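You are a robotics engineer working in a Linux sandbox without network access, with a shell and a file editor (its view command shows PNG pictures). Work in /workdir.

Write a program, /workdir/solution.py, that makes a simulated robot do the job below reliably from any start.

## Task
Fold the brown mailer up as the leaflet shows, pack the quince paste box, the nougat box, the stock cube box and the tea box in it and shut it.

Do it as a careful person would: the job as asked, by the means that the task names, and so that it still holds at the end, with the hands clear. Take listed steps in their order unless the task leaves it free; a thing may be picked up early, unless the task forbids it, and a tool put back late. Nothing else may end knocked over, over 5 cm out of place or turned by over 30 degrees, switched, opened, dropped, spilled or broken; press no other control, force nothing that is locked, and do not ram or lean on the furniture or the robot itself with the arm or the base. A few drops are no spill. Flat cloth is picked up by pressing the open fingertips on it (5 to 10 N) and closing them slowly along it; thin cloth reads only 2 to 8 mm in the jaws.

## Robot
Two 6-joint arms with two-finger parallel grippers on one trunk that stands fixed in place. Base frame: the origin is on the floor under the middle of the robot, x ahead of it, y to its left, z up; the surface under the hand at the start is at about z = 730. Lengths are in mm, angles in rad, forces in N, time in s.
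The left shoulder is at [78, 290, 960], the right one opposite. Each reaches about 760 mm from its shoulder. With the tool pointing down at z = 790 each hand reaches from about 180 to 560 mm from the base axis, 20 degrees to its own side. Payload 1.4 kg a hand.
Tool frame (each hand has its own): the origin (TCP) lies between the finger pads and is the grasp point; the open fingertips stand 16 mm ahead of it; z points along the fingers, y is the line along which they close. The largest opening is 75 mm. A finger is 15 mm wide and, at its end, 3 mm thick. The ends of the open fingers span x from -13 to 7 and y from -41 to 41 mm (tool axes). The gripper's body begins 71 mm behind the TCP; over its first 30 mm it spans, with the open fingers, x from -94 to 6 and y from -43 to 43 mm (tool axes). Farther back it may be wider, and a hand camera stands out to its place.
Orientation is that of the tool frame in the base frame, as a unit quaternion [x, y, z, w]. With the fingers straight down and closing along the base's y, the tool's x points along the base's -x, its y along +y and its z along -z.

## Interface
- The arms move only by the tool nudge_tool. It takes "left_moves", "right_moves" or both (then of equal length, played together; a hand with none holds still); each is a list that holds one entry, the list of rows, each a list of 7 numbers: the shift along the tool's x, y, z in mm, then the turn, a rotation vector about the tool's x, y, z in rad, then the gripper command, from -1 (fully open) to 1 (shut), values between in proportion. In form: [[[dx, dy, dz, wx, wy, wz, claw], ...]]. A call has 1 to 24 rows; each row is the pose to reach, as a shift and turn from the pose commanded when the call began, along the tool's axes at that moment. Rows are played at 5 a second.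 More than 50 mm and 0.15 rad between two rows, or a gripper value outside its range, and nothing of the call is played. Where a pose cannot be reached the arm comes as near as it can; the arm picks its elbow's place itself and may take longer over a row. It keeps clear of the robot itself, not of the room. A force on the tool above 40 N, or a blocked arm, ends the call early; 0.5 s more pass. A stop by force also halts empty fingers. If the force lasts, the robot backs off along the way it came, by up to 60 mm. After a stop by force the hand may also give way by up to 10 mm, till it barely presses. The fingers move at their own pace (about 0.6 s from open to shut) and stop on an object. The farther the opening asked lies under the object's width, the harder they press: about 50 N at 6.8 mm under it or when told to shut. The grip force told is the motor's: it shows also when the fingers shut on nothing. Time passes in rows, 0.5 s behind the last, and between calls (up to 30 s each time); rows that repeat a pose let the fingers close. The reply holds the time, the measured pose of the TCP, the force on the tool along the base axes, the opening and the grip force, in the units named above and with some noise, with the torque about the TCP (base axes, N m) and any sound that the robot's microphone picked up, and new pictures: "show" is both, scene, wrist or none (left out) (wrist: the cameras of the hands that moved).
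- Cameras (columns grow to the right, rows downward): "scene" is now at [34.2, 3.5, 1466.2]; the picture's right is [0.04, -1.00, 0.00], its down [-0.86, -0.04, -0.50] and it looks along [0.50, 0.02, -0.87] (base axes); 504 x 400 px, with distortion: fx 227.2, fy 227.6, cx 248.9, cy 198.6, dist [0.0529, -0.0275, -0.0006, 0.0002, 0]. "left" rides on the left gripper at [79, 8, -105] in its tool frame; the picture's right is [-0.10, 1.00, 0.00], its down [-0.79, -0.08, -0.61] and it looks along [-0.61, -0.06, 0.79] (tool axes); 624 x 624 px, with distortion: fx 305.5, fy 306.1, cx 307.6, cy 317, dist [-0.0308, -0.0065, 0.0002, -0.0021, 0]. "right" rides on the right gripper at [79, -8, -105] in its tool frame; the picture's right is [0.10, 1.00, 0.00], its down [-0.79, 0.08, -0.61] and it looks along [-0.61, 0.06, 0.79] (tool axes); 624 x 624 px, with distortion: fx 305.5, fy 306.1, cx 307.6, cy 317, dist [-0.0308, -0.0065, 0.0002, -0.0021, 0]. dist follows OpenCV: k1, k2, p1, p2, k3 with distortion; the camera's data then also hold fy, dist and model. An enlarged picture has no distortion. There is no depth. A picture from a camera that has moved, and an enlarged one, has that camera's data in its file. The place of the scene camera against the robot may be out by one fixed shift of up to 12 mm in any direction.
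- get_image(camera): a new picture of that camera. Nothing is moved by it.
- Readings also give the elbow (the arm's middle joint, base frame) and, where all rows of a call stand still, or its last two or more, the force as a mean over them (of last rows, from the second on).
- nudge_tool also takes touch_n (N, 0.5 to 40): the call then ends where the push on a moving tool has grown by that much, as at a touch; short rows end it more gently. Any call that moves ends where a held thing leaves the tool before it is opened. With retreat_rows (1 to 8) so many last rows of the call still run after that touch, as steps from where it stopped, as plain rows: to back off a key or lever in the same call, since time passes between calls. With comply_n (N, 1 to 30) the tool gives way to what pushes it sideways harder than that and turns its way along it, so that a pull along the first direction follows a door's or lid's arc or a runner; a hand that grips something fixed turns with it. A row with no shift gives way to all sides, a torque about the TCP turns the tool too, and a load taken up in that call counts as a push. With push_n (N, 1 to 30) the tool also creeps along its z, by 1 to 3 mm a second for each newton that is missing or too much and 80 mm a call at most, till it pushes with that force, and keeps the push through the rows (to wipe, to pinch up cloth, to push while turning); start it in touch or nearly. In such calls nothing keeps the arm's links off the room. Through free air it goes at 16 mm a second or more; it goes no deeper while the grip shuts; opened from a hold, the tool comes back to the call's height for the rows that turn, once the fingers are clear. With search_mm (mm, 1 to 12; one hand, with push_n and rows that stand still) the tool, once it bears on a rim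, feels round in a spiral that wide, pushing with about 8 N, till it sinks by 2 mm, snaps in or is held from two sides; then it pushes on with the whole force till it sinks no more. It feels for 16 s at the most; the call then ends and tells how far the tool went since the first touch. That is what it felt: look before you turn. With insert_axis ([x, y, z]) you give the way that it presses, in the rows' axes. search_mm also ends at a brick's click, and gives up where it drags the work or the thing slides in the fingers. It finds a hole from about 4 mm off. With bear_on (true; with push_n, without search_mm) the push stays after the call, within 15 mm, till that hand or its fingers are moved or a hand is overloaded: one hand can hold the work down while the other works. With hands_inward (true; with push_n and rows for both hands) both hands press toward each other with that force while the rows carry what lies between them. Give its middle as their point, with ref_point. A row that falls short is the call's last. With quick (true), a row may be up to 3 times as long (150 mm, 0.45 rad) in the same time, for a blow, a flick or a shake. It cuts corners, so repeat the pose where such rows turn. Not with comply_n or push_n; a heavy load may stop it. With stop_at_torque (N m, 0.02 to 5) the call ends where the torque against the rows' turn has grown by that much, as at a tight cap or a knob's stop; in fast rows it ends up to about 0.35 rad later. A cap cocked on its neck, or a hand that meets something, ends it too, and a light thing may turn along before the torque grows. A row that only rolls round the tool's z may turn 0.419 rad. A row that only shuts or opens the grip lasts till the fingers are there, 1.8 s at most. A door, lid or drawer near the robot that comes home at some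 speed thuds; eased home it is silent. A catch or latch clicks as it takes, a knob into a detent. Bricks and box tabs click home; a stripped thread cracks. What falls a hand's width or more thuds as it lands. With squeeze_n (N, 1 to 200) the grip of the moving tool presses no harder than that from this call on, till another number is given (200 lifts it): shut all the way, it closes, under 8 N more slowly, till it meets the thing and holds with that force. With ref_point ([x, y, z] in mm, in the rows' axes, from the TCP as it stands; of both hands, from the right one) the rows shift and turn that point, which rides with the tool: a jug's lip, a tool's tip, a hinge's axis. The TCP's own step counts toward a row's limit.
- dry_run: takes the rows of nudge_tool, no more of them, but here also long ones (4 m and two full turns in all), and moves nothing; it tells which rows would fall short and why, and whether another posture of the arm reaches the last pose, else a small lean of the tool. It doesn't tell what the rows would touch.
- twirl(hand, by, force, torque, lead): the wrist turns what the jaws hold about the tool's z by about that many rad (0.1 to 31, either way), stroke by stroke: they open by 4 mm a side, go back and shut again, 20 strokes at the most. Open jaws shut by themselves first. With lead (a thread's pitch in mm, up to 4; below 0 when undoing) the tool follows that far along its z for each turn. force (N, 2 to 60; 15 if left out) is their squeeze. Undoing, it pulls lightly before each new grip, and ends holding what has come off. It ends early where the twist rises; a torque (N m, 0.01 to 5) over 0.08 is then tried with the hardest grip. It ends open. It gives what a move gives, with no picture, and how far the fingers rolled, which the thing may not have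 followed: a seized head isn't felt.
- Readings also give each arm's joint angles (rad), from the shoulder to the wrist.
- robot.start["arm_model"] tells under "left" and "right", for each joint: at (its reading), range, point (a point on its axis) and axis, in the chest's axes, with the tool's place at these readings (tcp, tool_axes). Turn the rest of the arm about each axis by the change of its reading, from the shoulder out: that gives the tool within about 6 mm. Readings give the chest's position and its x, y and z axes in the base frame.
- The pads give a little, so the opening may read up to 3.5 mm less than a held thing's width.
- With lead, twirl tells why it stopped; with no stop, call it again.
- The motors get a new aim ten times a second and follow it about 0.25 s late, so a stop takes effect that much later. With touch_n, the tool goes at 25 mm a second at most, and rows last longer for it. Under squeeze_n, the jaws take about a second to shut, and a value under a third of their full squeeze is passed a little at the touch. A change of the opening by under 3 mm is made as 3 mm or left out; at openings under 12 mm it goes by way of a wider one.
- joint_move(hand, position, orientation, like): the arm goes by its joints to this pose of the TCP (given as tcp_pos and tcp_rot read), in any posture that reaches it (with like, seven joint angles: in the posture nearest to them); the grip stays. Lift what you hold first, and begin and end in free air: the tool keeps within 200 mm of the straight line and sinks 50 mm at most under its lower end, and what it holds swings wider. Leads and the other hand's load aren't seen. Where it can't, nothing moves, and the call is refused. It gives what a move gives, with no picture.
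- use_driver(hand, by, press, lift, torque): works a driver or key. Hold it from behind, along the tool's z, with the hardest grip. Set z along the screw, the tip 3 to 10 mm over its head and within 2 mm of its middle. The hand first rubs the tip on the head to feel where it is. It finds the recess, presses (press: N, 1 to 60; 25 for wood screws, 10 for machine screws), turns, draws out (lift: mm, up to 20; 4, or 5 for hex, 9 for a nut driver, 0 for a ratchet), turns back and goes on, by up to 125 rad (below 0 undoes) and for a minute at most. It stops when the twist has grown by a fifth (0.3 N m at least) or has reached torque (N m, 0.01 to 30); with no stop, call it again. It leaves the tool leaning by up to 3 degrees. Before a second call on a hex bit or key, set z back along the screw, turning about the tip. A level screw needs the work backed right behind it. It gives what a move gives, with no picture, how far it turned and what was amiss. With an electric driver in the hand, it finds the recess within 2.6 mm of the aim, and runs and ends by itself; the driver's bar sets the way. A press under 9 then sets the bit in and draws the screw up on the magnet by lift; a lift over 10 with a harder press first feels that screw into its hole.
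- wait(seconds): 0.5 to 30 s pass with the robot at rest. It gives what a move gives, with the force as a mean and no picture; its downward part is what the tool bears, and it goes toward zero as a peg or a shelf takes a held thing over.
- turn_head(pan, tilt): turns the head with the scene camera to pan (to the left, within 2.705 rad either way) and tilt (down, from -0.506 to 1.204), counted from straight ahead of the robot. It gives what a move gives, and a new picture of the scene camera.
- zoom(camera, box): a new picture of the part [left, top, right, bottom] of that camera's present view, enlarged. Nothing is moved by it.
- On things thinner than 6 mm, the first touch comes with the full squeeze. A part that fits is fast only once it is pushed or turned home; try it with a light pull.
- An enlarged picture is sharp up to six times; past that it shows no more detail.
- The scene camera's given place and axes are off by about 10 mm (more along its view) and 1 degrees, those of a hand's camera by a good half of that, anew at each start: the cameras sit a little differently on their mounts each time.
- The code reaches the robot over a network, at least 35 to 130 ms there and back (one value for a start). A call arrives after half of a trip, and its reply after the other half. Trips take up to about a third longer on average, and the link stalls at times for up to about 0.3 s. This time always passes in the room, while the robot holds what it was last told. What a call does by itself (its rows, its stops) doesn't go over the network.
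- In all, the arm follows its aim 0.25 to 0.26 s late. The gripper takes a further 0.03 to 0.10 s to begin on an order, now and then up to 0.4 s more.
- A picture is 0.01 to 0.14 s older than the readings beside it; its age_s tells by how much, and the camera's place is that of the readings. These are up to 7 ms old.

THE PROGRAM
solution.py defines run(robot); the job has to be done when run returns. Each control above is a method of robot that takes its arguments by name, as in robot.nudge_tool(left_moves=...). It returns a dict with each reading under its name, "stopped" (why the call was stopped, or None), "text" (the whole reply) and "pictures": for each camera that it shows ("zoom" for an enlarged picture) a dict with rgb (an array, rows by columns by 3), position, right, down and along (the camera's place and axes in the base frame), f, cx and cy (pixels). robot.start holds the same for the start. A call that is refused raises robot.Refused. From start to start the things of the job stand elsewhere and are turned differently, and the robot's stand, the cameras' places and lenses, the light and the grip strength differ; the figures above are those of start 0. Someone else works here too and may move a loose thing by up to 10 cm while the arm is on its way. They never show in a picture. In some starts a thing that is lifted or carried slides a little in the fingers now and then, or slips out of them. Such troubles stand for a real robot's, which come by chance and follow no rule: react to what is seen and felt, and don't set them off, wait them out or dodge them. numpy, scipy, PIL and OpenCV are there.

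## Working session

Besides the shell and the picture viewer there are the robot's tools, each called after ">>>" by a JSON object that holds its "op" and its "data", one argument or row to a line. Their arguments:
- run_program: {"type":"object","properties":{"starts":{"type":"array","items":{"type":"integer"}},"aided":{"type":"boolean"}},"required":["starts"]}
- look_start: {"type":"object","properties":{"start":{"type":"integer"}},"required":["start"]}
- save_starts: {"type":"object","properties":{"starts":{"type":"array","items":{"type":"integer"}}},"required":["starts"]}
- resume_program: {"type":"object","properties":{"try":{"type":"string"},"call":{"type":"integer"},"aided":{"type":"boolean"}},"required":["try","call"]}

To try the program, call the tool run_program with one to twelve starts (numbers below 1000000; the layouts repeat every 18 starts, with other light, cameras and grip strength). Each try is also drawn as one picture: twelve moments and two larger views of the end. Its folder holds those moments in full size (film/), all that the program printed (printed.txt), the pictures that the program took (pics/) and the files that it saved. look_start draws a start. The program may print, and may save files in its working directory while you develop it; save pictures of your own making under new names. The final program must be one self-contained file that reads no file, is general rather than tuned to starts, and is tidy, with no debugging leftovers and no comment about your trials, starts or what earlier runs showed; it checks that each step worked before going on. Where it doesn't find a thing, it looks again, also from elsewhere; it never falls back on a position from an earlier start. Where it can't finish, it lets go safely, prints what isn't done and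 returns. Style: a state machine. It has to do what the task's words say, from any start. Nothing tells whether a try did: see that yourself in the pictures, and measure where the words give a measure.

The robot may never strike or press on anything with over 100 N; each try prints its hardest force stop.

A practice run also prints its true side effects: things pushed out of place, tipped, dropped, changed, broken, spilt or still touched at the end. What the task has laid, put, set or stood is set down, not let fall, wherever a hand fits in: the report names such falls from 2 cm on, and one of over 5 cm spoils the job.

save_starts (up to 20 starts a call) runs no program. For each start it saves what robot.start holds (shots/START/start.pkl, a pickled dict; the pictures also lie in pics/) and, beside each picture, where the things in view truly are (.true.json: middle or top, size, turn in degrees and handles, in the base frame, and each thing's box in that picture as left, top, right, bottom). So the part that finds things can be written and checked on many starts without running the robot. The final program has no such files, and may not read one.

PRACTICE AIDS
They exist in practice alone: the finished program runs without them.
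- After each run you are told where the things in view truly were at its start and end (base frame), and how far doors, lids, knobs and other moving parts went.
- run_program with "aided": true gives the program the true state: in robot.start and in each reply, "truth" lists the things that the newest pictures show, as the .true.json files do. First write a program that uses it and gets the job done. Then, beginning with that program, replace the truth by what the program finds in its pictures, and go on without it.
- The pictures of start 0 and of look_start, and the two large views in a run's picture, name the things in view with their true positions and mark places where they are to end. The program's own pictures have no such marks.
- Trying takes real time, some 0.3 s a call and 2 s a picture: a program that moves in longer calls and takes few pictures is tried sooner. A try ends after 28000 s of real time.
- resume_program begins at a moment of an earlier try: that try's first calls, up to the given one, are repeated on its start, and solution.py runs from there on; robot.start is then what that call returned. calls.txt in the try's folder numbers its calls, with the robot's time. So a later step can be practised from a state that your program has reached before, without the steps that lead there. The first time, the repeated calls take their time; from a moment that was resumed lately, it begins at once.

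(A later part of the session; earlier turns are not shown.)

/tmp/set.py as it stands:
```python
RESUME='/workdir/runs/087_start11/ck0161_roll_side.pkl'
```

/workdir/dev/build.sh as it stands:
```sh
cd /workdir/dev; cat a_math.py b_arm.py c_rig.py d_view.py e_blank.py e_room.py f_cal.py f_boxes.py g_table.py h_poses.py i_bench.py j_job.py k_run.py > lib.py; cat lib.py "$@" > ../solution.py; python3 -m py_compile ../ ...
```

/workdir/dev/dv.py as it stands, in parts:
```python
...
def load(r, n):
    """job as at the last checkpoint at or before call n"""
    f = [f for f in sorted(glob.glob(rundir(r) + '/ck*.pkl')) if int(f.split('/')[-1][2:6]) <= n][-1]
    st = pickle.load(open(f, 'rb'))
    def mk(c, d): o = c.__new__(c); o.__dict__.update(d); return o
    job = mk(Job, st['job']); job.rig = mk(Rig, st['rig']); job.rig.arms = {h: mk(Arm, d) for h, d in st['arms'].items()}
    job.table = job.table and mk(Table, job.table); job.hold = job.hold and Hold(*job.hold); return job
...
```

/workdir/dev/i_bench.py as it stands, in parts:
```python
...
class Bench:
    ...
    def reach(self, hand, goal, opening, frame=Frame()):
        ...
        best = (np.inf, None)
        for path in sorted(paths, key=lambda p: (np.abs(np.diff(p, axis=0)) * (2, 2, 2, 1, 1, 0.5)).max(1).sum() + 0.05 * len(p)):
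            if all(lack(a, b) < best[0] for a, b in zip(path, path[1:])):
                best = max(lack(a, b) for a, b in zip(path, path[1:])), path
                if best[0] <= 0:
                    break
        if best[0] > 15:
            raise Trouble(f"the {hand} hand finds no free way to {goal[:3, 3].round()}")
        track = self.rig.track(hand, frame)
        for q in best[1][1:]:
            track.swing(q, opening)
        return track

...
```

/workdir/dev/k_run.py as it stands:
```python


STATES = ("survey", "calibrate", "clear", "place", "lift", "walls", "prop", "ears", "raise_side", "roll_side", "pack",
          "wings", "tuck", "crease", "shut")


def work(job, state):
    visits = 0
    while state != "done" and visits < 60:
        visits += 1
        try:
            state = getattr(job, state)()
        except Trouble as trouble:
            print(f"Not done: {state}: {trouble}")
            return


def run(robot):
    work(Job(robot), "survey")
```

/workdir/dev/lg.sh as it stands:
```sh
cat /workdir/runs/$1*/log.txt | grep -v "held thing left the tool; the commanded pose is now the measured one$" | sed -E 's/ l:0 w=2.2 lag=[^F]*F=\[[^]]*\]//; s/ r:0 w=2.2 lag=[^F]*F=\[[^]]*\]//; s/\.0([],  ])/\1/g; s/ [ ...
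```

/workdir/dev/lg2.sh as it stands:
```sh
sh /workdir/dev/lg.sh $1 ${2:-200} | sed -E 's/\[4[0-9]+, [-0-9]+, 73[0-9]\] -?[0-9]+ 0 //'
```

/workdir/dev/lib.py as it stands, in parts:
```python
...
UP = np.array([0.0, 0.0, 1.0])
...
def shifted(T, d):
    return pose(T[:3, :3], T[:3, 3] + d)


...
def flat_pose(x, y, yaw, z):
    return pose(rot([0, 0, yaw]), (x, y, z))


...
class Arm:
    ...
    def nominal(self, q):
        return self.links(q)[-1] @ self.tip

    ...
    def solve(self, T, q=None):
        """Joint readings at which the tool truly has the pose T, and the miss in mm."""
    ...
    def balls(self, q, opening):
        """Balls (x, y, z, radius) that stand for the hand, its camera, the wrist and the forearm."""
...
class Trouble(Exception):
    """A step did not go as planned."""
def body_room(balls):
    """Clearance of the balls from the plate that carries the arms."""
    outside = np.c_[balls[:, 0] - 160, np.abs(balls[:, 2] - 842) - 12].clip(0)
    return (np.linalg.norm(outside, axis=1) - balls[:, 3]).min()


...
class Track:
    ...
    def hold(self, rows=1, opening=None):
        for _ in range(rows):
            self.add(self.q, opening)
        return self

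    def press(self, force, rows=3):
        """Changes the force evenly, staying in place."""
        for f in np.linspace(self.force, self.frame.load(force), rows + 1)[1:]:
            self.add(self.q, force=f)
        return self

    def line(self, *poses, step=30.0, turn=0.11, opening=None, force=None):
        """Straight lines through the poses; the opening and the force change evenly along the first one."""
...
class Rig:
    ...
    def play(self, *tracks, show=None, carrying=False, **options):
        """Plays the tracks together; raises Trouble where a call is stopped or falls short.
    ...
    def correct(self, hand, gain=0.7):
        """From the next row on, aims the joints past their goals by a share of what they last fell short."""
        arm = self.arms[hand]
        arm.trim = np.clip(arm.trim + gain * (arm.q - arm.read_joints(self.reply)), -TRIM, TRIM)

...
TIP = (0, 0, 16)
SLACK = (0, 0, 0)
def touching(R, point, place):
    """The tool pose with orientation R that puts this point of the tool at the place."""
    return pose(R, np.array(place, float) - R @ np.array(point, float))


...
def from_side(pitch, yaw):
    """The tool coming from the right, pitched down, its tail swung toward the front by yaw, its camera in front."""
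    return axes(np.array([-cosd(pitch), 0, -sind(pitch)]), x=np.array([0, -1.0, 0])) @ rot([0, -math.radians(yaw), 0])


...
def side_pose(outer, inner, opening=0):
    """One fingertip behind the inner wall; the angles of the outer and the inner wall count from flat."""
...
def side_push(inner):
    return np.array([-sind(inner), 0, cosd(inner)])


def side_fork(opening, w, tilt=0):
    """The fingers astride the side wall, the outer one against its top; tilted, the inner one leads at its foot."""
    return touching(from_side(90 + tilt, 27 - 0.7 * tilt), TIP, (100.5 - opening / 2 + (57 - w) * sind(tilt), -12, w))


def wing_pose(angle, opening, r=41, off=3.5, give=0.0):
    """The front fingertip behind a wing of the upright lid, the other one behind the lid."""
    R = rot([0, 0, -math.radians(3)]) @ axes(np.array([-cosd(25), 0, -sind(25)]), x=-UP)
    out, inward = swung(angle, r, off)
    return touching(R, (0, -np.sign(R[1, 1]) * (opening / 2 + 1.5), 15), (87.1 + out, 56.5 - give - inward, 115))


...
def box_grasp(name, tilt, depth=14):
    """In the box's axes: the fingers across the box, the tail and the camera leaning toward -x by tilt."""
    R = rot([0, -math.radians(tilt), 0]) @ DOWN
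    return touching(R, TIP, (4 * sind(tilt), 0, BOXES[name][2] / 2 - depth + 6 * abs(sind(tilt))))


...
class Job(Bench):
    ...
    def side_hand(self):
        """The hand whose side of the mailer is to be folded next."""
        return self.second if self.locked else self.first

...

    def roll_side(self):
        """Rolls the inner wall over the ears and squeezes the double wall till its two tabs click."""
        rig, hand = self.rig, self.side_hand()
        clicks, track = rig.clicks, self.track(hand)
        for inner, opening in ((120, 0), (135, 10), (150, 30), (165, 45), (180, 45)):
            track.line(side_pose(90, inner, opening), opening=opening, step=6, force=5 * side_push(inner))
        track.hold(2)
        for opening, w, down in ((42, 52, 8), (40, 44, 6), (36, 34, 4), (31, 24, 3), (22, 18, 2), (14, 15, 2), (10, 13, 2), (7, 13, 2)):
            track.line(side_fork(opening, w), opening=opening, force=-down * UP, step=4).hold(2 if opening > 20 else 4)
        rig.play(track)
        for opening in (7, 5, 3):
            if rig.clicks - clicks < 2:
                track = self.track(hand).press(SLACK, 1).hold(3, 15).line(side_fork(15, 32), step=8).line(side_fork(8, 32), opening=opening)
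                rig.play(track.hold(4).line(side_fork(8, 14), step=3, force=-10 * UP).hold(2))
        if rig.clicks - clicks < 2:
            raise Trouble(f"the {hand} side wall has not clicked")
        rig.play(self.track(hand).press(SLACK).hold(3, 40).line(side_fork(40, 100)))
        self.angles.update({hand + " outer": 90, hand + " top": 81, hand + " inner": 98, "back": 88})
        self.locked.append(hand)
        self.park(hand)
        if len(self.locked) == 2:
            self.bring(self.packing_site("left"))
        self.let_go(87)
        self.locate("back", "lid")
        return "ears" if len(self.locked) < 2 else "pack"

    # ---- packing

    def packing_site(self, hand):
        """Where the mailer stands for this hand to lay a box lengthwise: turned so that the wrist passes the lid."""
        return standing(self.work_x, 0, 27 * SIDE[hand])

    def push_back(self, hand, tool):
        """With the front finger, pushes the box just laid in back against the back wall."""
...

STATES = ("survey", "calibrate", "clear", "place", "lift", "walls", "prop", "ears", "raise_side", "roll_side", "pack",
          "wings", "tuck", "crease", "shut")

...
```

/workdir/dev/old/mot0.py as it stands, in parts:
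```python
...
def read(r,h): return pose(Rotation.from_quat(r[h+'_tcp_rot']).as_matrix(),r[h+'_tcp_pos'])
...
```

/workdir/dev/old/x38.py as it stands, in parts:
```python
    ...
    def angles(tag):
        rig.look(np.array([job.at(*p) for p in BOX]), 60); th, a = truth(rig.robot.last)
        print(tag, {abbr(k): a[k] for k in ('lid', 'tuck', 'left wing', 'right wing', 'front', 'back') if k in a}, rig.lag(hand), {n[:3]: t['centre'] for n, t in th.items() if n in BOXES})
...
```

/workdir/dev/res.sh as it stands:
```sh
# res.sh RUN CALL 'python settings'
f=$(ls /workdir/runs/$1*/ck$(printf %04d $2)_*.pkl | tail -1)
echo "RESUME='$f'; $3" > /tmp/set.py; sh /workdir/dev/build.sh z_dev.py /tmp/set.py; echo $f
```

```bash
cd /workdir/dev; cat e_blank.py e_room.py f_boxes.py f_cal.py g_table.py
```

```text
# ---------------------------------------------------------------- the mailer

HALF = 1.4                                          # half the thickness of the card


def mirror(points, u=1, v=1):
    return [(a * u, b * v) for a, b in points]


def make_panels():
    """name: (parent, point on the crease, crease axis, outline), with u to the right and v toward the lid.

    The crease between base and back wall stays on the table, and the angles of both are counted from the table."""
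    ear = [(95, 59.5), (143.5, 59.5), (147.2, 63.2), (147.2, 95.2), (122.3, 109.3), (95, 110.8)]
    wing = [(87.5, 116.5), (95.5, 117.8), (103.3, 121.5), (109.8, 126.8), (119.5, 137.4), (127.5, 149),
            (135.2, 163.6), (135.2, 200.5), (87.5, 216.8)]
    tuck = [(82.5, 223.3), (82.5, 253), (81.2, 260.5), (75.2, 269), (68.4, 273), (60, 274.6)]
    front = [(95, -56.5), (95, -112.9), (10.8, -112.9), (8.8, -106.8), (4, -102.5)]
    outer = [(98.2, 56.5), (104, 57.9), (155.4, 57.9)]
    top = [(155.4, 53.6), (162.2, 53.6)]
    inner = [(162.2, 53.6), (217, 50.6), (217, 40.3), (219.9, 38), (219.9, 20.5), (217, 18.3)]
    panels = {
        "base": (None, (0, 56.5), (-1, 0), [(-98.2, -56.5), (98.2, -56.5), (98.2, 56.5), (-98.2, 56.5)]),
        "front": ("base", (0, -56.5), (-1, 0), front + mirror(front, -1)[::-1]),
        "back": (None, (0, 56.5), (1, 0), [(-95, 56.5), (95, 56.5), (95, 113.8), (-95, 113.8)]),
        "lid": ("back", (0, 113.8), (1, 0), [(-87.5, 113.8), (87.5, 113.8), (87.5, 223.3), (-87.5, 223.3)]),
        "tuck": ("lid", (0, 223.3), (1, 0), tuck + mirror(tuck, -1)[::-1])}
    for hand, side in SIDE.items():
        s = -side
        panels[hand + " front ear"] = ("front", (95 * s, 0), (0, -s), mirror(ear, s, -1))
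        panels[hand + " back ear"] = ("back", (95 * s, 0), (0, -s), mirror(ear, s))
        panels[hand + " wing"] = ("lid", (87.1 * s, 0), (0, -s), mirror(wing, s))
        parent = "base"
        for name, half in ((" outer", outer), (" top", top), (" inner", inner)):
            panels[hand + name] = (parent, (half[0][0] * s, 0), (0, -s), mirror(half, s) + mirror(half, s, -1)[::-1])
            parent = hand + name
    return panels


PANELS = make_panels()


def panel_poses(base, angles):
    """For each panel, the transform from the flat blank to the room; angles in degrees."""
    poses, base = {}, shifted(base, -113 * sind(min(angles.get("base", 0), 0)) * UP)      # tipped forward, it rests on its front
    for name, (parent, point, axis, _) in PANELS.items():
        poses[name] = poses.get(parent, base)
        if angles.get(name):
            poses[name] = poses[name] @ hinge(np.r_[point, 0.0], np.r_[axis, 0.0], math.radians(angles[name]))
    return poses


def make_edges():
    """Points along the edges of both faces of all panels: the panel's number, the point and the edge's direction."""
    found = []
    for k, (_, _, _, outline) in enumerate(PANELS.values()):
        for a, b in zip(np.array(outline, float), np.roll(outline, -1, 0)):
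            length = np.linalg.norm(b - a)
            t, count = (b - a) / length, int(length / 4) * (length >= 5)
            found += [(k, *a + t * (1.5 + (i + 0.5) / count * (length - 3)), w, *t, 0) for i in range(count) for w in (HALF, -HALF)]
    found = np.array(found)
    return found[:, 0].astype(int), found[:, 1:4], found[:, 4:]


EDGE_PANEL, EDGE_POINT, EDGE_WAY = make_edges()
BLANK_MIDDLE = np.array([0.0, 60.0])


def edge_points(poses, chosen=slice(None), along=0.0):
    T = np.array(list(poses.values()))[EDGE_PANEL[chosen]]
    return np.einsum("nij,nj->ni", T[:, :3, :3], EDGE_POINT[chosen] + along * EDGE_WAY[chosen]) + T[:, :3, 3]


def draw_mailer(view, camera, poses):
    """Where the mailer would show in the picture: a mask of twice the picture's size."""
    mask = np.zeros((2 * view.height, 2 * view.width), "u1")
    for name, T in poses.items():
        outline = np.array(PANELS[name][3], float)
        faces = [view.project(carry(T, np.c_[outline, np.full(len(outline), w)]), camera) for w in (HALF, -HALF)]
        a, b = [((2 * face + 0.5).clip(-4000, 4000) * 8).round().astype("i4") for face in faces]
        for shape in [a, b, *np.stack([a, b, np.roll(b, 1, 0), np.roll(a, 1, 0)], 1)]:
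            cv2.fillPoly(mask, [shape], 1, shift=3)
    return mask


def covered(mask, xy):
    x, y = np.moveaxis((2 * xy + 0.5).round().astype(int), -1, 0)
    return mask[y.clip(0, len(mask) - 1), x.clip(0, mask.shape[1] - 1)] > 0


def expected_rim(view, camera, poses):
    """The edge points that should stand out against the room: their numbers, pixels and outward directions."""
    P = edge_points(poses)
    at = view.project(P, camera)
    t = view.project(edge_points(poses, along=1.0), camera) - at
    n = np.c_[t[:, 1], -t[:, 0]] / (np.linalg.norm(t, axis=1)[:, None] + 1e-9)
    mask = draw_mailer(view, camera, poses)
    n[covered(mask, at + 4 * n)] *= -1
    good = ~np.any([covered(mask, at + d * n) for d in (1.2, 3, 6, 9)], 0) & covered(mask, at - 3 * n)
    twin = np.arange(len(at)) ^ 1
    good &= ~(good[twin] & (((at[twin] - at) * n).sum(1) > 0))
    good &= view.inside(at) & ((P - camera[:3, 3]) @ camera[:3, 2] > 20) & view.in_sight(P)
    return np.flatnonzero(good), at[good], n[good]


def find_rim(view, camera, poses, reach):
    """Where the mailer's rim shows within reach pixels of its expected place, and how many points were looked for."""
    chosen, at, n = expected_rim(view, camera, poses)
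    s = np.arange(-reach - 3, reach + 3.01, 0.5)
    profile = sample(view.warmth, at[:, None] + s[None, :, None] * n[:, None])
    fall, s = profile[:, :-4] - profile[:, 4:], s[2:-2]
    k = np.argmax((fall * (1 - 0.3 * (s / (reach + 2)) ** 2))[:, 4:-4], 1) + 4
    i, around = np.arange(len(at)), np.arange(-4, 5)
    weight = np.clip(fall[i[:, None], k[:, None] + around] - 0.4 * fall[i, k][:, None], 1e-6, None)
    edge = at + (s[k] + (weight * around * 0.5).sum(1) / weight.sum(1))[:, None] * n
    card, beside = sample(view.grey, edge - 3 * n), sample(view.grey, edge + 3 * n)
    good = view.inside(edge) & (fall[i, k] > 0.1 * card + 3) & (beside > 0.55 * card)
    return (chosen[good], edge[good], n[good]), len(chosen)


def rim_misses(view, camera, poses, rim):
    chosen, edge, n = rim
    return ((view.project(edge_points(poses, chosen), camera) - edge) * n).sum(1)


def fit_rim(view, model, spread, reaches):
    """Fits model(x) -> (camera, panel poses) to the rim, x being expected within spread of zero.

    Gives x, the rim found and its share of the rim looked for."""
    x = np.zeros(len(spread))
    for reach in reaches:
        rim, wanted = find_rim(view, *model(x), reach)
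        if len(rim[0]) < 25:
            return x, tuple(part[:0] for part in rim), 0.0
        x = least_squares(lambda x: np.r_[rim_misses(view, *model(x), rim), x / spread * reach / 8], x,
                          loss="cauchy", f_scale=reach / 6, x_scale=spread, max_nfev=12).x
    good = np.abs(rim_misses(view, *model(x), rim)) < 1.2
    return x, tuple(part[good] for part in rim), good.sum() / wanted


def blank_mask(points_per_mm, centre, size, yaw=0.0):
    """The flat blank turned by yaw about a point of it that lies mid-picture; rows follow x."""
    mask = np.zeros((size, size), "u1")
    for _, _, _, outline in PANELS.values():
        xy = (np.array(outline) - centre) @ rot([0, 0, yaw])[:2, :2].T * points_per_mm + size // 2
        cv2.fillPoly(mask, [xy[:, ::-1].round().astype("i4")], 1)
    return mask


def spot_blank(view):
    """The rough pose of the flat blank, searched for over the whole table, and how well it matches."""
    x, y = np.arange(-200, 1100, 5.0), np.arange(-900, 900, 5.0)
    card = view.from_above(view.likeness("card"), x, y, TABLE + 2 * HALF)
    best = (-1e9,)
    for yaw in np.radians(np.arange(0, 360, 4)):
        mask = blank_mask(0.2, BLANK_MIDDLE, 111, yaw)
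        pattern = (2.0 * mask - cv2.dilate(mask, np.ones((11, 11), "u1"))).astype("f4")
        _, score, _, (j, i) = cv2.minMaxLoc(cv2.matchTemplate(card, pattern, cv2.TM_CCORR))
        best = max(best, (score / mask.sum(), x[i + 55], y[j + 55], yaw))
    return flat_pose(*best[1:], TABLE + HALF) @ pose(None, (*-BLANK_MIDDLE, 0)), best[0]


def moved(base, x):
    return base @ flat_pose(*x, 0)


def fit_mailer(view, base, angles, loose=(), reaches=(14, 8, 4, 3)):
    """The exact pose of the mailer near this one, with the angles of the loose panels, and the share of its rim seen."""
    def state(x):
        return moved(base, x[:3]), {**angles, **{name: angles.get(name, 0) + d for name, d in zip(loose, x[3:])}}

    x, _, share = fit_rim(view, lambda x: (view.camera, panel_poses(*state(x))), np.r_[30, 30, 0.2, [10] * len(loose)], reaches)
    return *state(x), share


def spot_mailer(view, base, angles):
    """The rough pose of the partly folded mailer within about 130 mm and 40 degrees of this one."""
    card = cv2.resize(view.likeness("card"), None, fx=0.25, fy=0.25, interpolation=cv2.INTER_AREA)
    for turns, reach in ((np.arange(-40, 41, 8), 130), (np.arange(-8, 9, 2), 30)):
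        middle = edge_points(panel_poses(base, angles)).mean(0)
        scale = (view.project(middle + np.eye(3)[:2]) - view.project(middle)).T / 4      # pixels per mm along x and y
        border, best = int(reach * np.abs(scale).max()) + 1, (-np.inf,)
        padded = cv2.copyMakeBorder(card, *[border] * 4, cv2.BORDER_CONSTANT, value=0)
        for turn in turns:
            turned = hinge(middle, UP, math.radians(turn)) @ base
            mask = draw_mailer(view, view.camera, panel_poses(turned, angles)).astype("f4")
            mask = cv2.resize(mask, card.shape[::-1], interpolation=cv2.INTER_AREA)
            pattern = 2 * mask - cv2.dilate(mask, np.ones((9, 9), "u1"))
            _, score, _, at = cv2.minMaxLoc(cv2.matchTemplate(padded, pattern, cv2.TM_CCORR))
            best = max(best, (score / (mask.sum() + 1), turn, at, turned), key=lambda found: found[0])
        base = shifted(best[3], np.r_[np.linalg.solve(scale, np.subtract(best[2], border)), 0])
    return base


def card_shown(view, base, angles, name, trial):
    """The share of card in that part of the picture where the panel would show only at the trial angle."""
    now, then = (draw_mailer(view, view.camera, panel_poses(base, a))[::2, ::2] for a in (angles, {**angles, name: trial}))
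    only = (then > 0) & (cv2.dilate(now, np.ones((9, 9), "u1")) == 0)
    return view.likeness("card")[only].mean() if only.sum() > 30 else 0.0


def room_to_panels(balls, poses):
    """The clearance of the balls from the mailer."""
    room = np.inf
    for name, T in poses.items():
        P, a = carry(inv(T), balls[:, :3]), np.array(PANELS[name][3], float)
        edge, to = np.roll(a, -1, 0) - a, P[:, None, :2] - a
        along = np.clip((to * edge).sum(2) / (edge * edge).sum(1), 0, 1)
        beside = np.linalg.norm(to - along[..., None] * edge, axis=2).min(1)
        turn = edge[:, 0] * to[..., 1] - edge[:, 1] * to[..., 0]
        crossing = ((to[..., 1] >= 0) != (to[..., 1] >= edge[:, 1])) & (turn * edge[:, 1] > 0)
        beside[crossing.sum(1) % 2 == 1] = 0
        room = min(room, (np.hypot(beside, P[:, 2]) - balls[:, 3]).min() - HALF)
    return room


def corners(base, angles):
    """The corners of all panels."""
    return np.concatenate([carry(T, [(u, v, 0) for u, v in PANELS[name][3]]) for name, T in panel_poses(base, angles).items()])


def standing(x, y, turn):
    """The pose of the mailer with its base at x, y and its lid turned from straight ahead by so many degrees."""
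    return flat_pose(x, y, math.radians(turn - 90), TABLE + HALF)



# ---------------------------------------------------------------- the small boxes

BOXES = {"quince paste box": (80, 52, 19), "tea box": (72, 54, 19), "nougat box": (110, 36, 18), "stock cube box": (74, 50, 18)}


def spot_box(view, name):
    """Roughly where a box of that colour lies, or None."""
    x, y = np.arange(100, 900, 4.0), np.arange(-700, 700, 4.0)
    share = cv2.blur(view.from_above(view.likeness(name), x, y, TABLE + 12), (9, 9))
    _, best, _, (j, i) = cv2.minMaxLoc(share)
    return np.array([x[i], y[j], TABLE]) if best > 0.3 else None


def fit_box(view, name, near):
    """The pose of the middle of the box that lies flat on the level of this point, close to it, or None."""
    length, width, height = BOXES[name]
    x, y, top = near[0] + np.arange(-110, 110.0), near[1] + np.arange(-110, 110.0), near[2] + height
    mask = (view.from_above(view.likeness(name), x, y, top) > 0.5).astype("u1")
    mask = cv2.morphologyEx(cv2.morphologyEx(mask, cv2.MORPH_OPEN, np.ones((3, 3))), cv2.MORPH_CLOSE, np.ones((11, 11)))
    outlines = cv2.findContours(mask, cv2.RETR_EXTERNAL, cv2.CHAIN_APPROX_SIMPLE)[0]
    if not outlines:
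        return None
    hull = np.concatenate([c for c in outlines if cv2.contourArea(c) > 0.2 * max(map(cv2.contourArea, outlines))] or outlines)
    hull = cv2.convexHull(hull)[:, 0, ::-1] + np.array([x[0], y[0]])
    eye, ways = view.camera[:3, 3], np.array([(cosd(a), sind(a)) for a in range(0, 360, 6)]).T
    shrink = (eye[2] - top) / (eye[2] - near[2])                 # the box's foot shows this much nearer to the camera
    rim = np.array([(1, 1), (1, -1), (-1, -1), (-1, 1)]) * (length / 2 - 2, width / 2 - 2)

    def misses(x):
        """By how much the box at x reaches farther than the patch of colour, in each direction."""
        lid = rim @ rot([0, 0, x[2]])[:2, :2].T + x[:2]
        return (np.r_[lid, eye[:2] + (lid - eye[:2]) * shrink] @ ways).max(0) + x[3] - (hull @ ways).max(0)

    fits = [least_squares(misses, [*(hull.min(0) + hull.max(0)) / 2, yaw, 1.5], loss="cauchy", x_scale=(1, 1, 0.03, 1), max_nfev=30,
                          bounds=([-np.inf] * 3 + [-1.5], [np.inf] * 3 + [4])) for yaw in np.radians(np.arange(0, 180, 30))]
    best = min(fits, key=lambda fit: fit.cost)
    if np.percentile(np.abs(best.fun), 70) > 2:
        return None
    return flat_pose(*best.x[:3], near[2] + height / 2)


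def box_balls(name, box):
    """Balls that stand for a box."""
    length, width, height = BOXES[name]
    points = [(x, y, 0) for x in np.linspace(9 - length / 2, length / 2 - 9, 5) for y in np.linspace(9 - width / 2, width / 2 - 9, 3)]
    return np.c_[carry(box, points), np.full(len(points), height / 2 + 2)]


def box_shown(view, name, box):
    """The share of the box's top that has its colour in the picture, if it has this pose."""
    length, width, height = BOXES[name]
    top = [(x, y, height / 2) for x in np.linspace(-0.4, 0.4, 12) * length for y in np.linspace(-0.4, 0.4, 8) * width]
    mask = cv2.morphologyEx(view.likeness(name), cv2.MORPH_CLOSE, np.ones((11, 11)))
    return sample(mask, view.project(carry(box, top))).mean()


def like(box, other):
    """Of the two poses of a box that look the same, the one nearer to the other."""
    return box if box[:3, 0] @ other[:3, 0] > 0 else box @ flat_pose(0, 0, math.pi, 0)

# ---------------------------------------------------------------- calibration on the flat blank

ERROR_SPREAD = np.r_[15, 15, 8, np.radians([0.7, 1.2, 1.2]), np.radians([1.5, 1.5, 3, 1.5]),
                     2, 2, 2, np.radians([0.7, 0.7, 2.5]), 5, 5, 9, np.radians([0.5, 0.5, 0.5])]
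OPEN_TIPS = np.array([[5.0, -38.8, 16.0], [5.0, 38.8, 16.0]])


def settle_eye(view, base):
    """The scene camera's pose and the blank's that agree with the picture and with the table's height."""
    spread = np.r_[8, 8, 14, np.radians([0.8, 0.8, 0.8]), 60, 60, 0.5]
    x, _, share = fit_rim(view, lambda x: (view.camera @ twist(x[:6]), panel_poses(moved(base, x[6:]), {})), spread, (16, 10, 6, 4, 3, 3))
    return view.camera @ twist(x[:6]), moved(base, x[6:]), share


def find_tips(arm, views):
    """The pixels of the two open fingertips, which stay dark in all of a hand's pictures."""
    brightest = np.max([v.grey for v in views], 0)
    tips = []
    for guess in project(views[0].lens, arm.mount, OPEN_TIPS):
        x, y = (guess - 25).round().astype(int)
        window = cv2.resize(brightest[y:y + 50, x:x + 50], None, fx=4, fy=4, interpolation=cv2.INTER_CUBIC)
        dark = np.percentile(window, 5)
        _, labels, stats, _ = cv2.connectedComponentsWithStats((window < dark + 0.35 * (np.median(window) - dark)).astype("u1"))
        rows, columns = np.nonzero(labels == 1 + np.argmax(stats[1:, cv2.CC_STAT_AREA]))
        top = rows < rows.min() + 8
        tips.append(np.array([x, y]) + (np.array([columns[top].mean(), rows.min()]) + 0.5) / 4 - 0.5)
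    return np.array(tips)


def calibrate(arm, views):
    """Fits the arm's errors to hand pictures of the flat blank; each view has its joints and the blank's pose."""
    tips, used = find_tips(arm, views), []

    def misses(x):
        arm.set_errors(x)
        parts = [rim_misses(v, arm.tool(v.joints) @ arm.lens, v.poses, v.rim) * 6 / math.sqrt(len(v.rim[0])) for v in used]
        tip_miss = project(views[0].lens, arm.lens, OPEN_TIPS) - tips
        return np.concatenate([*parts, tip_miss.ravel() * 3, x / ERROR_SPREAD])

    spread = np.r_[15, 15, 15, 0.06, 0.06, 0.06]
    for _ in range(2):
        for view in views:
            if view in used:
                continue
            camera = arm.tool(view.joints) @ arm.lens
            reaches = (20, 12, 8, 4, 3) if len(used) > 1 else (50, 35, 25, 15, 8, 4, 3)
            view.rim = fit_rim(view, lambda x: (camera @ twist(x), view.poses), spread, reaches)[1]
            if len(view.rim[0]) > 90:
                used.append(view)
                arm.set_errors(least_squares(misses, arm.errors, x_scale=ERROR_SPREAD, max_nfev=6).x)
    worst = max((np.std(rim_misses(v, arm.tool(v.joints) @ arm.lens, v.poses, v.rim)) for v in used), default=9)
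    return len(used), worst



# ---------------------------------------------------------------- the table

HIDDEN = 215.0                                      # the robot's own plate hides the table up to here


class Table:
    """The table's near and side edges as far as they show, and the foot of the leaflet that stands on it."""

    def __init__(self, view):
        x, y = np.arange(100, 900, 4.0), np.arange(-800, 800, 4.0)
        light = cv2.GaussianBlur(np.log(view.grey + 10), (0, 0), 0.5)
        coloured = np.max([view.likeness(name) for name in BOXES], 0)
        best = (-1,)
        for yaw in np.radians(np.arange(-15, 15.1, 0.5)):
            plan = view.from_above(light, x, y, TABLE, yaw)
            outward, sideways = np.gradient(plan)
            across = (outward < -0.022)[:, np.abs(y) < 480].mean(1)         # the floor is brighter than the table
            along = (np.abs(sideways) > 0.022)[(x > 420) & (x < 800)].mean(0)
            score = across[x < 380].max() + along[y > 440].max() + along[y < -440].max()
            best = max(best, (score, yaw, across, along, plan), key=lambda found: found[0])
        _, yaw, across, along, plan = best
        self.turn = rot([0, 0, yaw])[:2, :2]
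        self.near = x[(x < 380) & (across > 0.45)].max(initial=HIDDEN)
        self.left = y[(y > 440) & (along > 0.45)].min(initial=y[-1])
        self.right = y[(y < -440) & (along > 0.45)].max(initial=y[0])
        level = np.median(plan[(x > 400) & (x < 620)][:, np.abs(y) < 480][:, ::2])
        card, other = (view.from_above(mask, x, y, TABLE, yaw) for mask in (view.likeness("card"), coloured))
        things = cv2.dilate((other > 0.5).astype("u1"), np.ones((9, 9))) | (card > 0.6)
        bright = (plan > level + 0.22) & (things == 0) & (x > 450)[:, None] & (y < self.left - 40) & (y > self.right + 40)
        bright = cv2.morphologyEx(bright.astype("u1"), cv2.MORPH_OPEN, np.ones((1, 7))) > 0
        self.foot = np.c_[x[bright.argmax(0)], y][bright.any(0)] @ self.turn.T

    def within(self, points):
        """How far the points all lie inside the table's edges."""
        x, y = (np.reshape(points, (-1, np.shape(points)[-1]))[:, :2] @ self.turn).T
        return min(x.min() - self.near, self.left - y.max(), y.min() - self.right)

    def before_leaflet(self, points, radius=0.0):
        """How far the points, or balls about them, all keep in front of the leaflet, which leans back."""
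        points = np.reshape(points, (-1, np.shape(points)[-1]))
        lean = 0.3 * (points[:, 2] - TABLE).clip(0, 250)
        to = self.foot - (points[:, :2] - lean[:, None] * (1, 0))[:, None]
        behind = np.where(np.abs(to[..., 1]) < 4, to[..., 0], np.abs(to[..., 1]))
        return (np.where(to[..., 0] > 0, np.linalg.norm(to, axis=2), behind).min(1, initial=500) - radius).min()
```

```bash
cd /workdir/dev; python3 - <<'E'
s=open('j_job.py').read()
a=s.index('    def roll_side(self):'); b=s.index('        self.angles.update({hand + " outer": 90, hand + " top": 81')
s=s[:a]+'''    def roll_side(self):
        """Rolls the inner wall over the ears and squeezes the double wall till its two tabs stand in their slots."""
        rig, hand = self.rig, self.side_hand()
        rig.clicks, track = 0, self.track(hand)
        for inner, opening in ((120, 0), (135, 10), (150, 24), (165, 36), (180, 36)):
            track.line(side_pose(90, inner, opening), opening=opening, step=6, force=7.5 * side_push(inner))
        track.hold(1)
        for opening, w, down, clear in ((36, 53, 10, 8), (33, 46, 9, 4), (29, 36, 6, 0)):
            track.line(shifted(side_fork(opening, w), clear * U), opening=opening, force=-down * UP, step=4).hold(2)
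        rig.play(track)
        for opening, w, tilt in ((25, 22, 4), (22, 17, 7), (19, 16, 7), (16, 16, 7), (13, 16, 7), (10, 16, 7), (7, 16, 7)):
            rig.play(self.track(hand).line(side_fork(opening, w, tilt), opening=opening, force=SLACK, step=8).hold(2))
        rig.play(self.track(hand).press((0, 3.3, -22)).hold(1))
        for opening in (10, 13):
            rig.play(self.track(hand).hold(4, opening))
        rig.play(self.track(hand).press(SLACK).hold(3, 30).line(side_fork(26, 75)))
        return "lock_side"

    def lock_side(self):
        """Presses on the double wall till both tabs have clicked home."""
        rig, hand = self.rig, self.side_hand()
        for u, push in ((88, 17), (91, 22), (85, 22)):
            rig.play(self.track(hand).line(side_top(u, 72), opening=0).hold(3))
            rig.correct(hand, 1)
            track = self.track(hand).line(side_top(u, 68)).hold(2)
            for share in (0.25, 0.6, 1):
                track.line(side_top(u, 60), step=3, force=share * push * np.array([-0.15, 0.15, -1])).hold(1)
            rig.play(track.press(SLACK).line(side_top(u, 85)))
            if rig.clicks >= 2:
                break
        else:
            raise Trouble(f"the {hand} side wall has not clicked")
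'''+s[b:]
s=s.replace('hand + " top": 81, hand + " inner": 98','hand + " top": 89, hand + " inner": 91')
open('j_job.py','w').write(s)
s=open('h_poses.py').read()
s=s.replace('''def wing_pose(''','''def side_top(u, w):
    """The shut fingertips over the double wall."""
    return touching(from_side(90, 27), TIP, (u, 0, w))


def wing_pose(''',1)
open('h_poses.py','w').write(s)
s=open('k_run.py').read()
s=s.replace('"roll_side", "pack",\n          "wings"','"roll_side",\n          "lock_side", "pack", "wings"')
open('k_run.py','w').write(s)
E
grep -n "trim" *.py | grep -v lib.py; sh res.sh 087 161 "WATCH=('lock_side',)"
```

```text
b_arm.py:46:        self.trim = np.zeros(6)                     # what is added to the joints' aims for a lasting shortfall
c_rig.py:162:                q = arm.q + arm.strain(arm.q, arm.force) + arm.trim
c_rig.py:171:        arm.sent, arm.lead, arm.force, arm.trim = arm.q, np.zeros(6), np.zeros(6), np.zeros(6)
c_rig.py:176:        arm.trim = np.clip(arm.trim + gain * (arm.q - arm.read_joints(self.reply)), -TRIM, TRIM)
/workdir/runs/087_start11/ck0161_roll_side.pkl
```

```bash
cd /workdir/dev; python3 - <<'E'
s=open('i_bench.py').read()
s=s.replace('''        track = self.rig.track(hand, frame)
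        for q in best[1][1:]:''','''        track, arm.trim = self.rig.track(hand, frame), np.zeros(6)
        for q in best[1][1:]:''')
open('i_bench.py','w').write(s)
E
sh res.sh 087 161 "WATCH=('lock_side',)"
```

```text
/workdir/runs/087_start11/ck0161_roll_side.pkl
```

>>> {"op": "resume_program", "data": {
  "try": "087_start11",
  "call": 161,
  "aided": true
}}

```text
start 11: the program ran to its end; ended at 456 s after 80 calls; force stops 2, the hardest at 40 N; side effects: none; picture: runs/093_start11/film.png
truly, at the start (base frame, mm): brown mailer middle [392.0, 9.0, 731.0], turned -80.0 degrees; quince paste box middle [584.0, 423.0, 739.0], turned 153.0 degrees; brown mailer inside top [396.0, 10.0, 733.0], turned -80.0 degrees; nougat box middle [426.0, -305.0, 739.0], turned -129.0 degrees; stock cube box middle [591.0, 259.0, 739.0], turned -99.0 degrees; tea box middle [580.0, -180.0, 739.0], turned -139.0 degrees; brown mailer left inner wall middle [360.0, 197.0, 731.0], turned to 0.0 degrees (shut 90.0, open 0.0); brown mailer left wall top middle [365.0, 166.0, 731.0], turned to 0.0 degrees (shut 90.0, open 0.0); brown mailer left outer wall middle [370.0, 135.0, 731.0], turned to -0.0 degrees (shut 90.0, open 0.0); brown mailer left front ear middle [289.0, 113.0, 731.0], turned to -0.0 degrees (shut 90.0, open 0.0); brown mailer left back ear middle [454.0, 142.0, 731.0], turned to 0.0 degrees (shut 90.0, open 0.0); brown mailer right front ear middle [330.0, -123.0, 731.0], turned to -0.0 degrees (shut 90.0, open 0.0); brown mailer front wall middle [309.0, -5.0, 731.0], turned to 0.0 degrees (shut 90.0, open 0.0); brown mailer right outer wall middle [414.0, -116.0, 731.0], turned to -0.0 degrees (shut 90.0, open 0.0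); brown mailer left lid wing middle [541.0, 145.0, 731.0], turned to 0.0 degrees (shut 90.0, open 0.0); brown mailer right wall top middle [419.0, -147.0, 731.0], turned to 0.0 degrees (shut 90.0, open 0.0)
truly, at the end (base frame, mm): brown mailer middle [417.0, -11.0, 731.0], turned -63.0 degrees; quince paste box middle [324.0, 433.0, 739.0], turned -180.0 degrees; brown mailer inside top [420.0, -9.0, 733.0], turned -63.0 degrees; nougat box middle [466.0, -437.0, 739.0], turned -179.0 degrees; stock cube box middle [448.0, 434.0, 739.0], turned 179.0 degrees; tea box middle [326.0, -438.0, 739.0], turned -179.0 degrees; brown mailer left lid wing middle [419.0, 112.0, 844.0], turned to 1.3 degrees (shut 90.0, open 0.0); brown mailer left outer wall middle [371.0, 77.0, 760.0], turned to 89.6 degrees (shut 90.0, open 0.0); brown mailer left wall top middle [373.0, 74.0, 789.0], turned to 82.0 degrees (shut 90.0, open 0.0); brown mailer left inner wall middle [375.0, 70.0, 761.0], turned to 97.2 degrees (shut 90.0, open 0.0); brown mailer left front ear middle [345.0, 59.0, 759.0], turned to 89.5 degrees (shut 90.0, open 0.0); brown mailer back wall middle [467.0, 15.0, 760.0], turned to 89.4 degrees (shut 90.0, open 0.0); brown mailer right wall top middle [460.0, -96.0, 789.0], turned to 80.8 degrees (shut 90.0, open 0.0)
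truly, parts that move: brown mailer left inner wall turns from 90 (shut) to 0 (open) degrees: 0 at the start, 0 to 108.9 on the way, 97.2 at the end; brown mailer left wall top turns from 90 (shut) to 0 (open) degrees: 0 at the start, 0 to 98.1 on the way, 82 at the end; brown mailer left outer wall turns from 90 (shut) to 0 (open) degrees: -0 at the start, -0 to 90.4 on the way, 89.6 at the end; brown mailer left front ear turns from 90 (shut) to 0 (open) degrees: -0 at the start, -0 to 90.9 on the way, 89.5 at the end; brown mailer left back ear turns from 90 (shut) to 0 (open) degrees: 0 at the start, -54.1 to 138.2 on the way, 89.5 at the end; brown mailer right front ear turns from 90 (shut) to 0 (open) degrees: -0 at the start, -0 to 92 on the way, 89.5 at the end; brown mailer front wall turns from 90 (shut) to 0 (open) degrees: 0 at the start, 0 to 90.2 on the way, 90.1 at the end; brown mailer right outer wall turns from 90 (shut) to 0 (open) degrees: -0 at the start, -0 to 90.5 on the way, 89.6 at the end
!! 239 pack a move was cut short: a pose was out of reach pack:1736,pick:1333,fine:1957,play:383
Not done: pack: a move was cut short: a pose was out of reach
```

```bash
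cd /workdir/dev; sh lg2.sh 093 220
```

```text
== roll_side call 161 t=0 cpu=0
[162]   roll_side r:24 w=27.9 lag=[ -1 -13 -11] F=[-1 -1  2]
[163]   roll_side r:4 w=25.3 lag=[-5 -7  0] F=[ 2 -3  1]
[164]   roll_side r:3 w=22.7 lag=[-9 -5  4] F=[ 2 -4  3]
[166]   roll_side r:3 w=18.9 lag=[-5  1  4] F=[ 0 -1  2]
[167]   roll_side r:3 w=16.5 lag=[-7  1  2] F=[-1  0  1]
[168]   roll_side r:3 w=12.8 lag=[-8  2  1] F=[-2  1  2]
[169]   roll_side r:3 w=11 lag=[-9  2  1] F=[-1 -1  0]
[170]   roll_side r:3 w=9.9 lag=[-11   2   2] F=[ 0 -1  1]
[171]   roll_side r:4 w=9.7 lag=[-11   0  -2] F=[ 1 -3 22]
   <172> stops so far: 1, the hardest at 40 N | stopped in row 2 (right hand): the force on the tool passed its limit at 40 N (the readings are from after the stop); the commanded pose is now the measured one
   <174> stops so far: 1, the hardest at 40 N
[174]   roll_side r:4 w=10.1 lag=[ -9  -2 -14] F=[-4  0 16]
   <175> stops so far: 1, the hardest at 40 N
[175]   roll_side r:4 w=13.2 lag=[ -8  -3 -14] F=[-2  1 16]
   <176> stops so far: 1, the hardest at 40 N
[176]   roll_side r:8 w=30.4 lag=[ 1 -2 -4] F=[-2  3 -1]
== lock_side call 176 t=352 cpu=0
   <177> stops so far: 1, the hardest at 40 N
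[177]   lock_side r:4 w=0 lag=[ 2 -2 -1] F=[ 1 -3  1]
[178]   watch front=86 Rbe=90 Rfe=90 Rinner=104 Router=90 Rtop=75
   <179> heard: click, click | stops so far: 1, the hardest at 40 N
[179]   lock_side r:15 w=0 lag=[ 3 -3 -2] F=[ 0  1 -2]
[180]   watch front=86 Rbe=90 Rfe=90 Rinner=98 Router=90 Rtop=81
   <181> stops so far: 1, the hardest at 40 N
[181]   park r:14 w=74.8 lag=[ 0 -1  2] F=[-1 -1 -1]
[182]   watch back=88 front=86 Lbe=-54 Rfe=90 Rinner=98
   <183> stops so far: 1, the hardest at 40 N
[183]   let_go l:7 w=30.1 lag=[-1 -3 -6] F=[ 0  0 -1]
[184]   watch back=88 front=87 Lbe=-54 Rfe=90
   <185> stops so far: 1, the hardest at 40 N
[185]   park l:19 w=74.8 lag=[-1 -1  1] F=[ 0 -1  0]
[186]   watch Rfe=90 Rtop=81
[187]   locate [429.5   5.3] turn 1.1 d=6.5 share=0.88 back=87 lid=0 | true Rfe=90 Rtop=81
== ears call 187 t=368 cpu=1
   <188> stops so far: 1, the hardest at 40 N
[188]   approach r:19 w=39.6 lag=[ 1 -3 -1] F=[ 1 -2  0]
[189]   locate [429.3   5.4] turn 1.1 d=0.2 share=0.89  | true back=88 front=87 Rbe=90 Rfe=90 Rinner=98 Router=90 Rtop=81
   <190> stops so far: 1, the hardest at 40 N
[190]   take_hold r:11 w=2.2 lag=[ 2 -3 -3] F=[0 0 2]
   <191> stops so far: 1, the hardest at 40 N
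[191]   take_hold r:1 w=2.2 lag=[ 2 -3 -3] F=[ 1 -3  4]
   <192> stops so far: 1, the hardest at 40 N
[192]   bring r:7 w=2.2 lag=[ 1 -6 -3] F=[1 0 2]
   <193> stops so far: 1, the hardest at 40 N
[193]   ears r:2 w=2.2 lag=[ 3 -8 -4] F=[-1  1 11]
[194]   locate [418.8  -0.4] turn 7.7 d=6.2 share=0.93 back=88 lid=0 | true back=88 front=90 Rbe=90 Rfe=90 Rinner=98 Router=90 Rtop=81
   <195> stops so far: 1, the hardest at 40 N
[195]   approach l:12 w=0 lag=[-1  0 -3] F=[ 0 -4  1]
   <196> stops so far: 1, the hardest at 40 N
   <197> stops so far: 1, the hardest at 40 N
[197]   fold_ear l:32 w=0 lag=[-2 -2 -6] F=[ 0 -2  0]
   <198> stops so far: 1, the hardest at 40 N
[198]   approach l:3 w=0 lag=[-4 -1  1] F=[-1  3 -2]
   <199> stops so far: 1, the hardest at 40 N
   <200> stops so far: 1, the hardest at 40 N
[200]   fold_ear l:27 w=0 lag=[-3 -5 -3] F=[ 1  0 -2]
[201]   locate [420.1  -3.4] turn 6.8 d=3.9 share=0.94 back=89 lid=-1 | true front=90 Lbe=71 Lfe=85 Rbe=90 Rfe=90 Rinner=98 Router=90 Rtop=81
== raise_side call 201 t=398 cpu=1
   <202> stops so far: 1, the hardest at 40 N
[202]   raise_side l:9 w=0 lag=[-4 -2 -1] F=[ 0 -1  2] r:3 w=2.2 lag=[ 3 -7 -4] F=[-1  0 -2]
   <203> stops so far: 1, the hardest at 40 N
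[203]   raise_side l:6 w=0 lag=[-6 -5 -4] F=[-2  1 -2]
   <204> stops so far: 1, the hardest at 40 N
[204]   raise_side l:4 w=0 lag=[-4 -2 -4] F=[-2  1 -1] r:7 w=2.2 lag=[  7 -10  -5] F=[ 0  0 16]
   <205> stops so far: 1, the hardest at 40 N
[205]   raise_side l:15 w=0 lag=[ 1 -4 -2] F=[-2 -1  0]
   <206> stops so far: 1, the hardest at 40 N
[206]   raise_side l:0 w=0 lag=[ 1 -4 -2] F=[-3  0  0] r:2 w=2.2 lag=[  7 -10  -5] F=[ 0 -1 15]
[207]   locate [413.1  -6.8] turn 5.7 d=7.9 share=0.73 back=95 lid=-11 | true front=90 Lbe=89 Lfe=89 Linner=3 Louter=84 Ltop=6 Rfe=90 Rinner=98 Router=90 Rtop=81
== roll_side call 207 t=409 cpu=2
   <208> stops so far: 1, the hardest at 40 N
[208]   roll_side l:24 w=29 lag=[ 4 -2 -2] F=[1 1 3]
   <209> stops so far: 1, the hardest at 40 N
[209]   roll_side l:4 w=24.4 lag=[6 0 4] F=[-1 -1  3]
   <210> stops so far: 1, the hardest at 40 N
[210]   roll_side l:3 w=23.1 lag=[10  0  9] F=[-2 -4  6]
   <211> stops so far: 1, the hardest at 40 N
[211]   roll_side l:3 w=21.1 lag=[11  0 10] F=[ 1 -1 10]
   <212> stops so far: 1, the hardest at 40 N
[212]   roll_side l:3 w=18 lag=[11  1 10] F=[-1 -1  9]
   <213> stops so far: 1, the hardest at 40 N
[213]   roll_side l:3 w=14.7 lag=[12  1 11] F=[ 1 -1  8]
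   <215> stops so far: 1, the hardest at 40 N
[215]   roll_side l:3 w=9 lag=[12  3 11] F=[-1  0  4]
   <216> stops so far: 1, the hardest at 40 N
[216]   roll_side l:3 w=9.5 lag=[13  3 11] F=[ 1 -1  4]
   <217> heard: click, click | stops so far: 1, the hardest at 40 N
[217]   roll_side l:4 w=9.7 lag=[12  3 -4] F=[ 1 -1 18]
   <218> stops so far: 2, the hardest at 40 N | stopped in row 2 (left hand): the force on the tool passed its limit at 40 N (the readings are from after the stop); the commanded pose is now the measured one
   <219> stops so far: 2, the hardest at 40 N
[219]   roll_side l:4 w=9.9 lag=[ 11  -1 -14] F=[ 2  0 14]
   <220> stops so far: 2, the hardest at 40 N
[220]   roll_side l:4 w=13 lag=[  9  -1 -14] F=[ 1 -1 14]
   <221> stops so far: 2, the hardest at 40 N
[221]   roll_side l:8 w=30.1 lag=[-1 -4 -5] F=[ 2  3 -1]
== lock_side call 221 t=433 cpu=2
   <222> stops so far: 2, the hardest at 40 N
[222]   lock_side l:4 w=0 lag=[-1 -4 -3] F=[ 0 -2  0]
[223]   watch front=90 Lbe=90 Lfe=90 Linner=98 Louter=90 Ltop=82 Rfe=90 Rinner=98 Router=90 Rtop=81
   <224> stops so far: 2, the hardest at 40 N
[224]   lock_side l:15 w=0 lag=[-4  1  0] F=[ 1  0 -2]
[225]   watch front=90 Lbe=90 Lfe=90 Linner=97 Louter=90 Ltop=82 Rfe=90 Rinner=98 Router=90 Rtop=81
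   <226> stops so far: 2, the hardest at 40 N
[226]   park l:13 w=75 lag=[-1 -2  1] F=[ 2 -3 -2]
[227]   watch back=89 front=90 Lfe=90 Linner=97 lid=-1 Rbe=90 Rfe=90 Rinner=98 Router=90 Rtop=81
   <228> stops so far: 2, the hardest at 40 N
[228]   bring r:12 w=2.2 lag=[ 1 -4 -3] F=[ 1 -1  1]
[229]   watch [417, -11, 733] -63 1 back=89 front=90 Lfe=90 Linner=97 lid=-1 Rbe=90 Rfe=90 Rinner=98 Router=90 Rtop=81
   <230> stops so far: 2, the hardest at 40 N
[230]   let_go r:7 w=30.1 lag=[ 0 -1 -4] F=[ 1  1 -2]
[231]   watch back=89 front=90 Ltop=82 Rbe=90 Rfe=90 Rinner=98 Router=90 Rtop=81
   <232> stops so far: 2, the hardest at 40 N
[232]   park r:19 w=74.8 lag=[0 1 0] F=[1 1 0]
[233]   watch Lbe=90 Ltop=82 Rfe=90 Rtop=81
[234]   locate [424.2  -9.8] turn 27 d=9.8 share=0.98 back=90 lid=-1 | true Lbe=90 Ltop=82 Rfe=90 Rtop=81
== pack call 234 t=452 cpu=2
[236]   fit_box quince paste box (array([334.4, 433.8, 739.5]), 180.0) | true [324, 433, 739] -180 0
[237]   locate [424.2  -9.9] turn 27 d=0.1 share=0.98 lid=-1 | true Lbe=90 Ltop=82 Rfe=90 Rtop=81
   <238> stops so far: 2, the hardest at 40 N
[238]   pick l:9 w=75 lag=[-3 -3 -1] F=[0 2 0]
[238]   fit_box quince paste box (array([332.7, 432.4, 739.5]), 0.1) | true [324, 433, 739] -180 0
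   <239> left hand out of reach, approached as far as the arm can: row 2 (row 2: the arm would meet the robot's body; short by 8 mm and 0 rad) | stops so far: 2, the hardest at 40 N
!! pack Trouble('a move was cut short: a pose was out of reach') pack:1736,pick:1333,fine:1957,play:383
[240] FAIL back=89 Lfe=90 Linner=97 Louter=90 Ltop=82 Rfe=90 Rtop=81
[241] END back=89 Lfe=90 Linner=97 Louter=90 Ltop=82 Rfe=90 Rtop=81
time 455.9
```

```bash
cd /workdir/dev; cat dv.py; cat > s.py <<'E'
from dv import *
import glob
st=pickle.load(open(glob.glob('/workdir/runs/093*/ck0234*')[0],'rb'))
def mk(c, d): o = c.__new__(c); o.__dict__.update(d); return o
arm=mk(Arm,st['arms']['left'])
box=flat_pose(332.7,432.4,math.pi,739.5)
for turn in (0,math.pi):
    G=flat_pose(0,0,turn,0)@box_grasp('quince paste box',31,15)
    for h in (45,25,12,0):
        q,m=arm.solve(shifted(box@G,UP*h)); b=arm.balls(q,75)
        outside = np.c_[b[:, 0] - 160, np.abs(b[:, 2] - 842) - 12].clip(0)
        d=np.linalg.norm(outside, axis=1) - b[:, 3]
        print(turn,h,round(m,1),q.round(2),round(body_room(b),1),np.argmin(d),b[np.argmin(d)].round(), 'nom', arm.nominal(q)[:3,3].round())
print(arm.errors[:6])
E
python3 s.py
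```

```text
"""offline helpers"""
from lib import *
import pickle, glob, json, os
from PIL import Image
np.set_printoptions(precision=2, suppress=True, linewidth=190)
def rundir(r): return glob.glob(f'/workdir/runs/{r}*')[0]
def load(r, n):
    """job as at the last checkpoint at or before call n"""
    f = [f for f in sorted(glob.glob(rundir(r) + '/ck*.pkl')) if int(f.split('/')[-1][2:6]) <= n][-1]
    st = pickle.load(open(f, 'rb'))
    def mk(c, d): o = c.__new__(c); o.__dict__.update(d); return o
    job = mk(Job, st['job']); job.rig = mk(Rig, st['rig']); job.rig.arms = {h: mk(Arm, d) for h, d in st['arms'].items()}
    job.table = job.table and mk(Table, job.table); job.hold = job.hold and Hold(*job.hold); return job
def show(ims, cols=3, w=480):
    S = [cv2.resize(np.asarray(i) if np.ndim(i) == 3 else np.dstack([(255 * np.asarray(i, float).clip(0, 1)).astype('u1')] * 3), (w, int(w * .8)), interpolation=cv2.INTER_AREA) for i in ims]; cols = min(cols, len(S)); S += [S[0] * 0] * (-len(S) % cols)
    Image.fromarray(np.vstack([np.hstack(S[i:i + cols]) for i in range(0, len(S), cols)])).save('/tmp/m.png')
def pic(r, name):
    f = rundir(r) + '/pics/' + name; j = json.load(open(f + '.json')); j['rgb'] = np.array(Image.open(f + '.png').convert('RGB')); return j
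def view(r, n):
    d = pickle.load(open(rundir(r) + f'/v{n:04d}.pkl', 'rb')); return View(dict(d['lens'], rgb=cv2.imdecode(d['png'], 1)), d['camera'], d['balls'])
0 45 155.9 [-0.43  0.57  1.88  1.18  1.81  2.03] 105.0 10 [269. 425. 906.  16.] nom [303. 412. 807.]
0 25 155.8 [-0.43  0.61  1.9   1.11  1.81  2.03] 98.1 10 [269. 425. 886.  16.] nom [303. 412. 787.]
0 12 155.8 [-0.43  0.65  1.91  1.07  1.81  2.03] 95.2 10 [270. 425. 873.  16.] nom [303. 412. 774.]
0 0 155.7 [-0.43  0.68  1.92  1.03  1.81  2.03] 93.9 10 [270. 425. 861.  16.] nom [303. 412. 762.]
3.141592653589793 45 0.0 [-0.57  0.1   2.58 -0.03  1.31 -0.49] 28.9 28 [207. 442. 846.  18.] nom [316. 437. 800.]
3.141592653589793 25 0.0 [-0.57  0.19  2.6  -0.14  1.31 -0.49] 29.2 28 [207. 442. 826.  18.] nom [316. 437. 780.]
3.141592653589793 12 0.0 [-0.57  0.25  2.62 -0.22  1.31 -0.49] 32.1 28 [207. 442. 813.  18.] nom [316. 437. 767.]
3.141592653589793 0 0.0 [-0.57  0.31  2.62 -0.28  1.31 -0.49] 37.4 28 [207. 442. 801.  18.] nom [316. 437. 755.]
[17.65  3.83 -5.77 -0.   -0.02 -0.  ]
```

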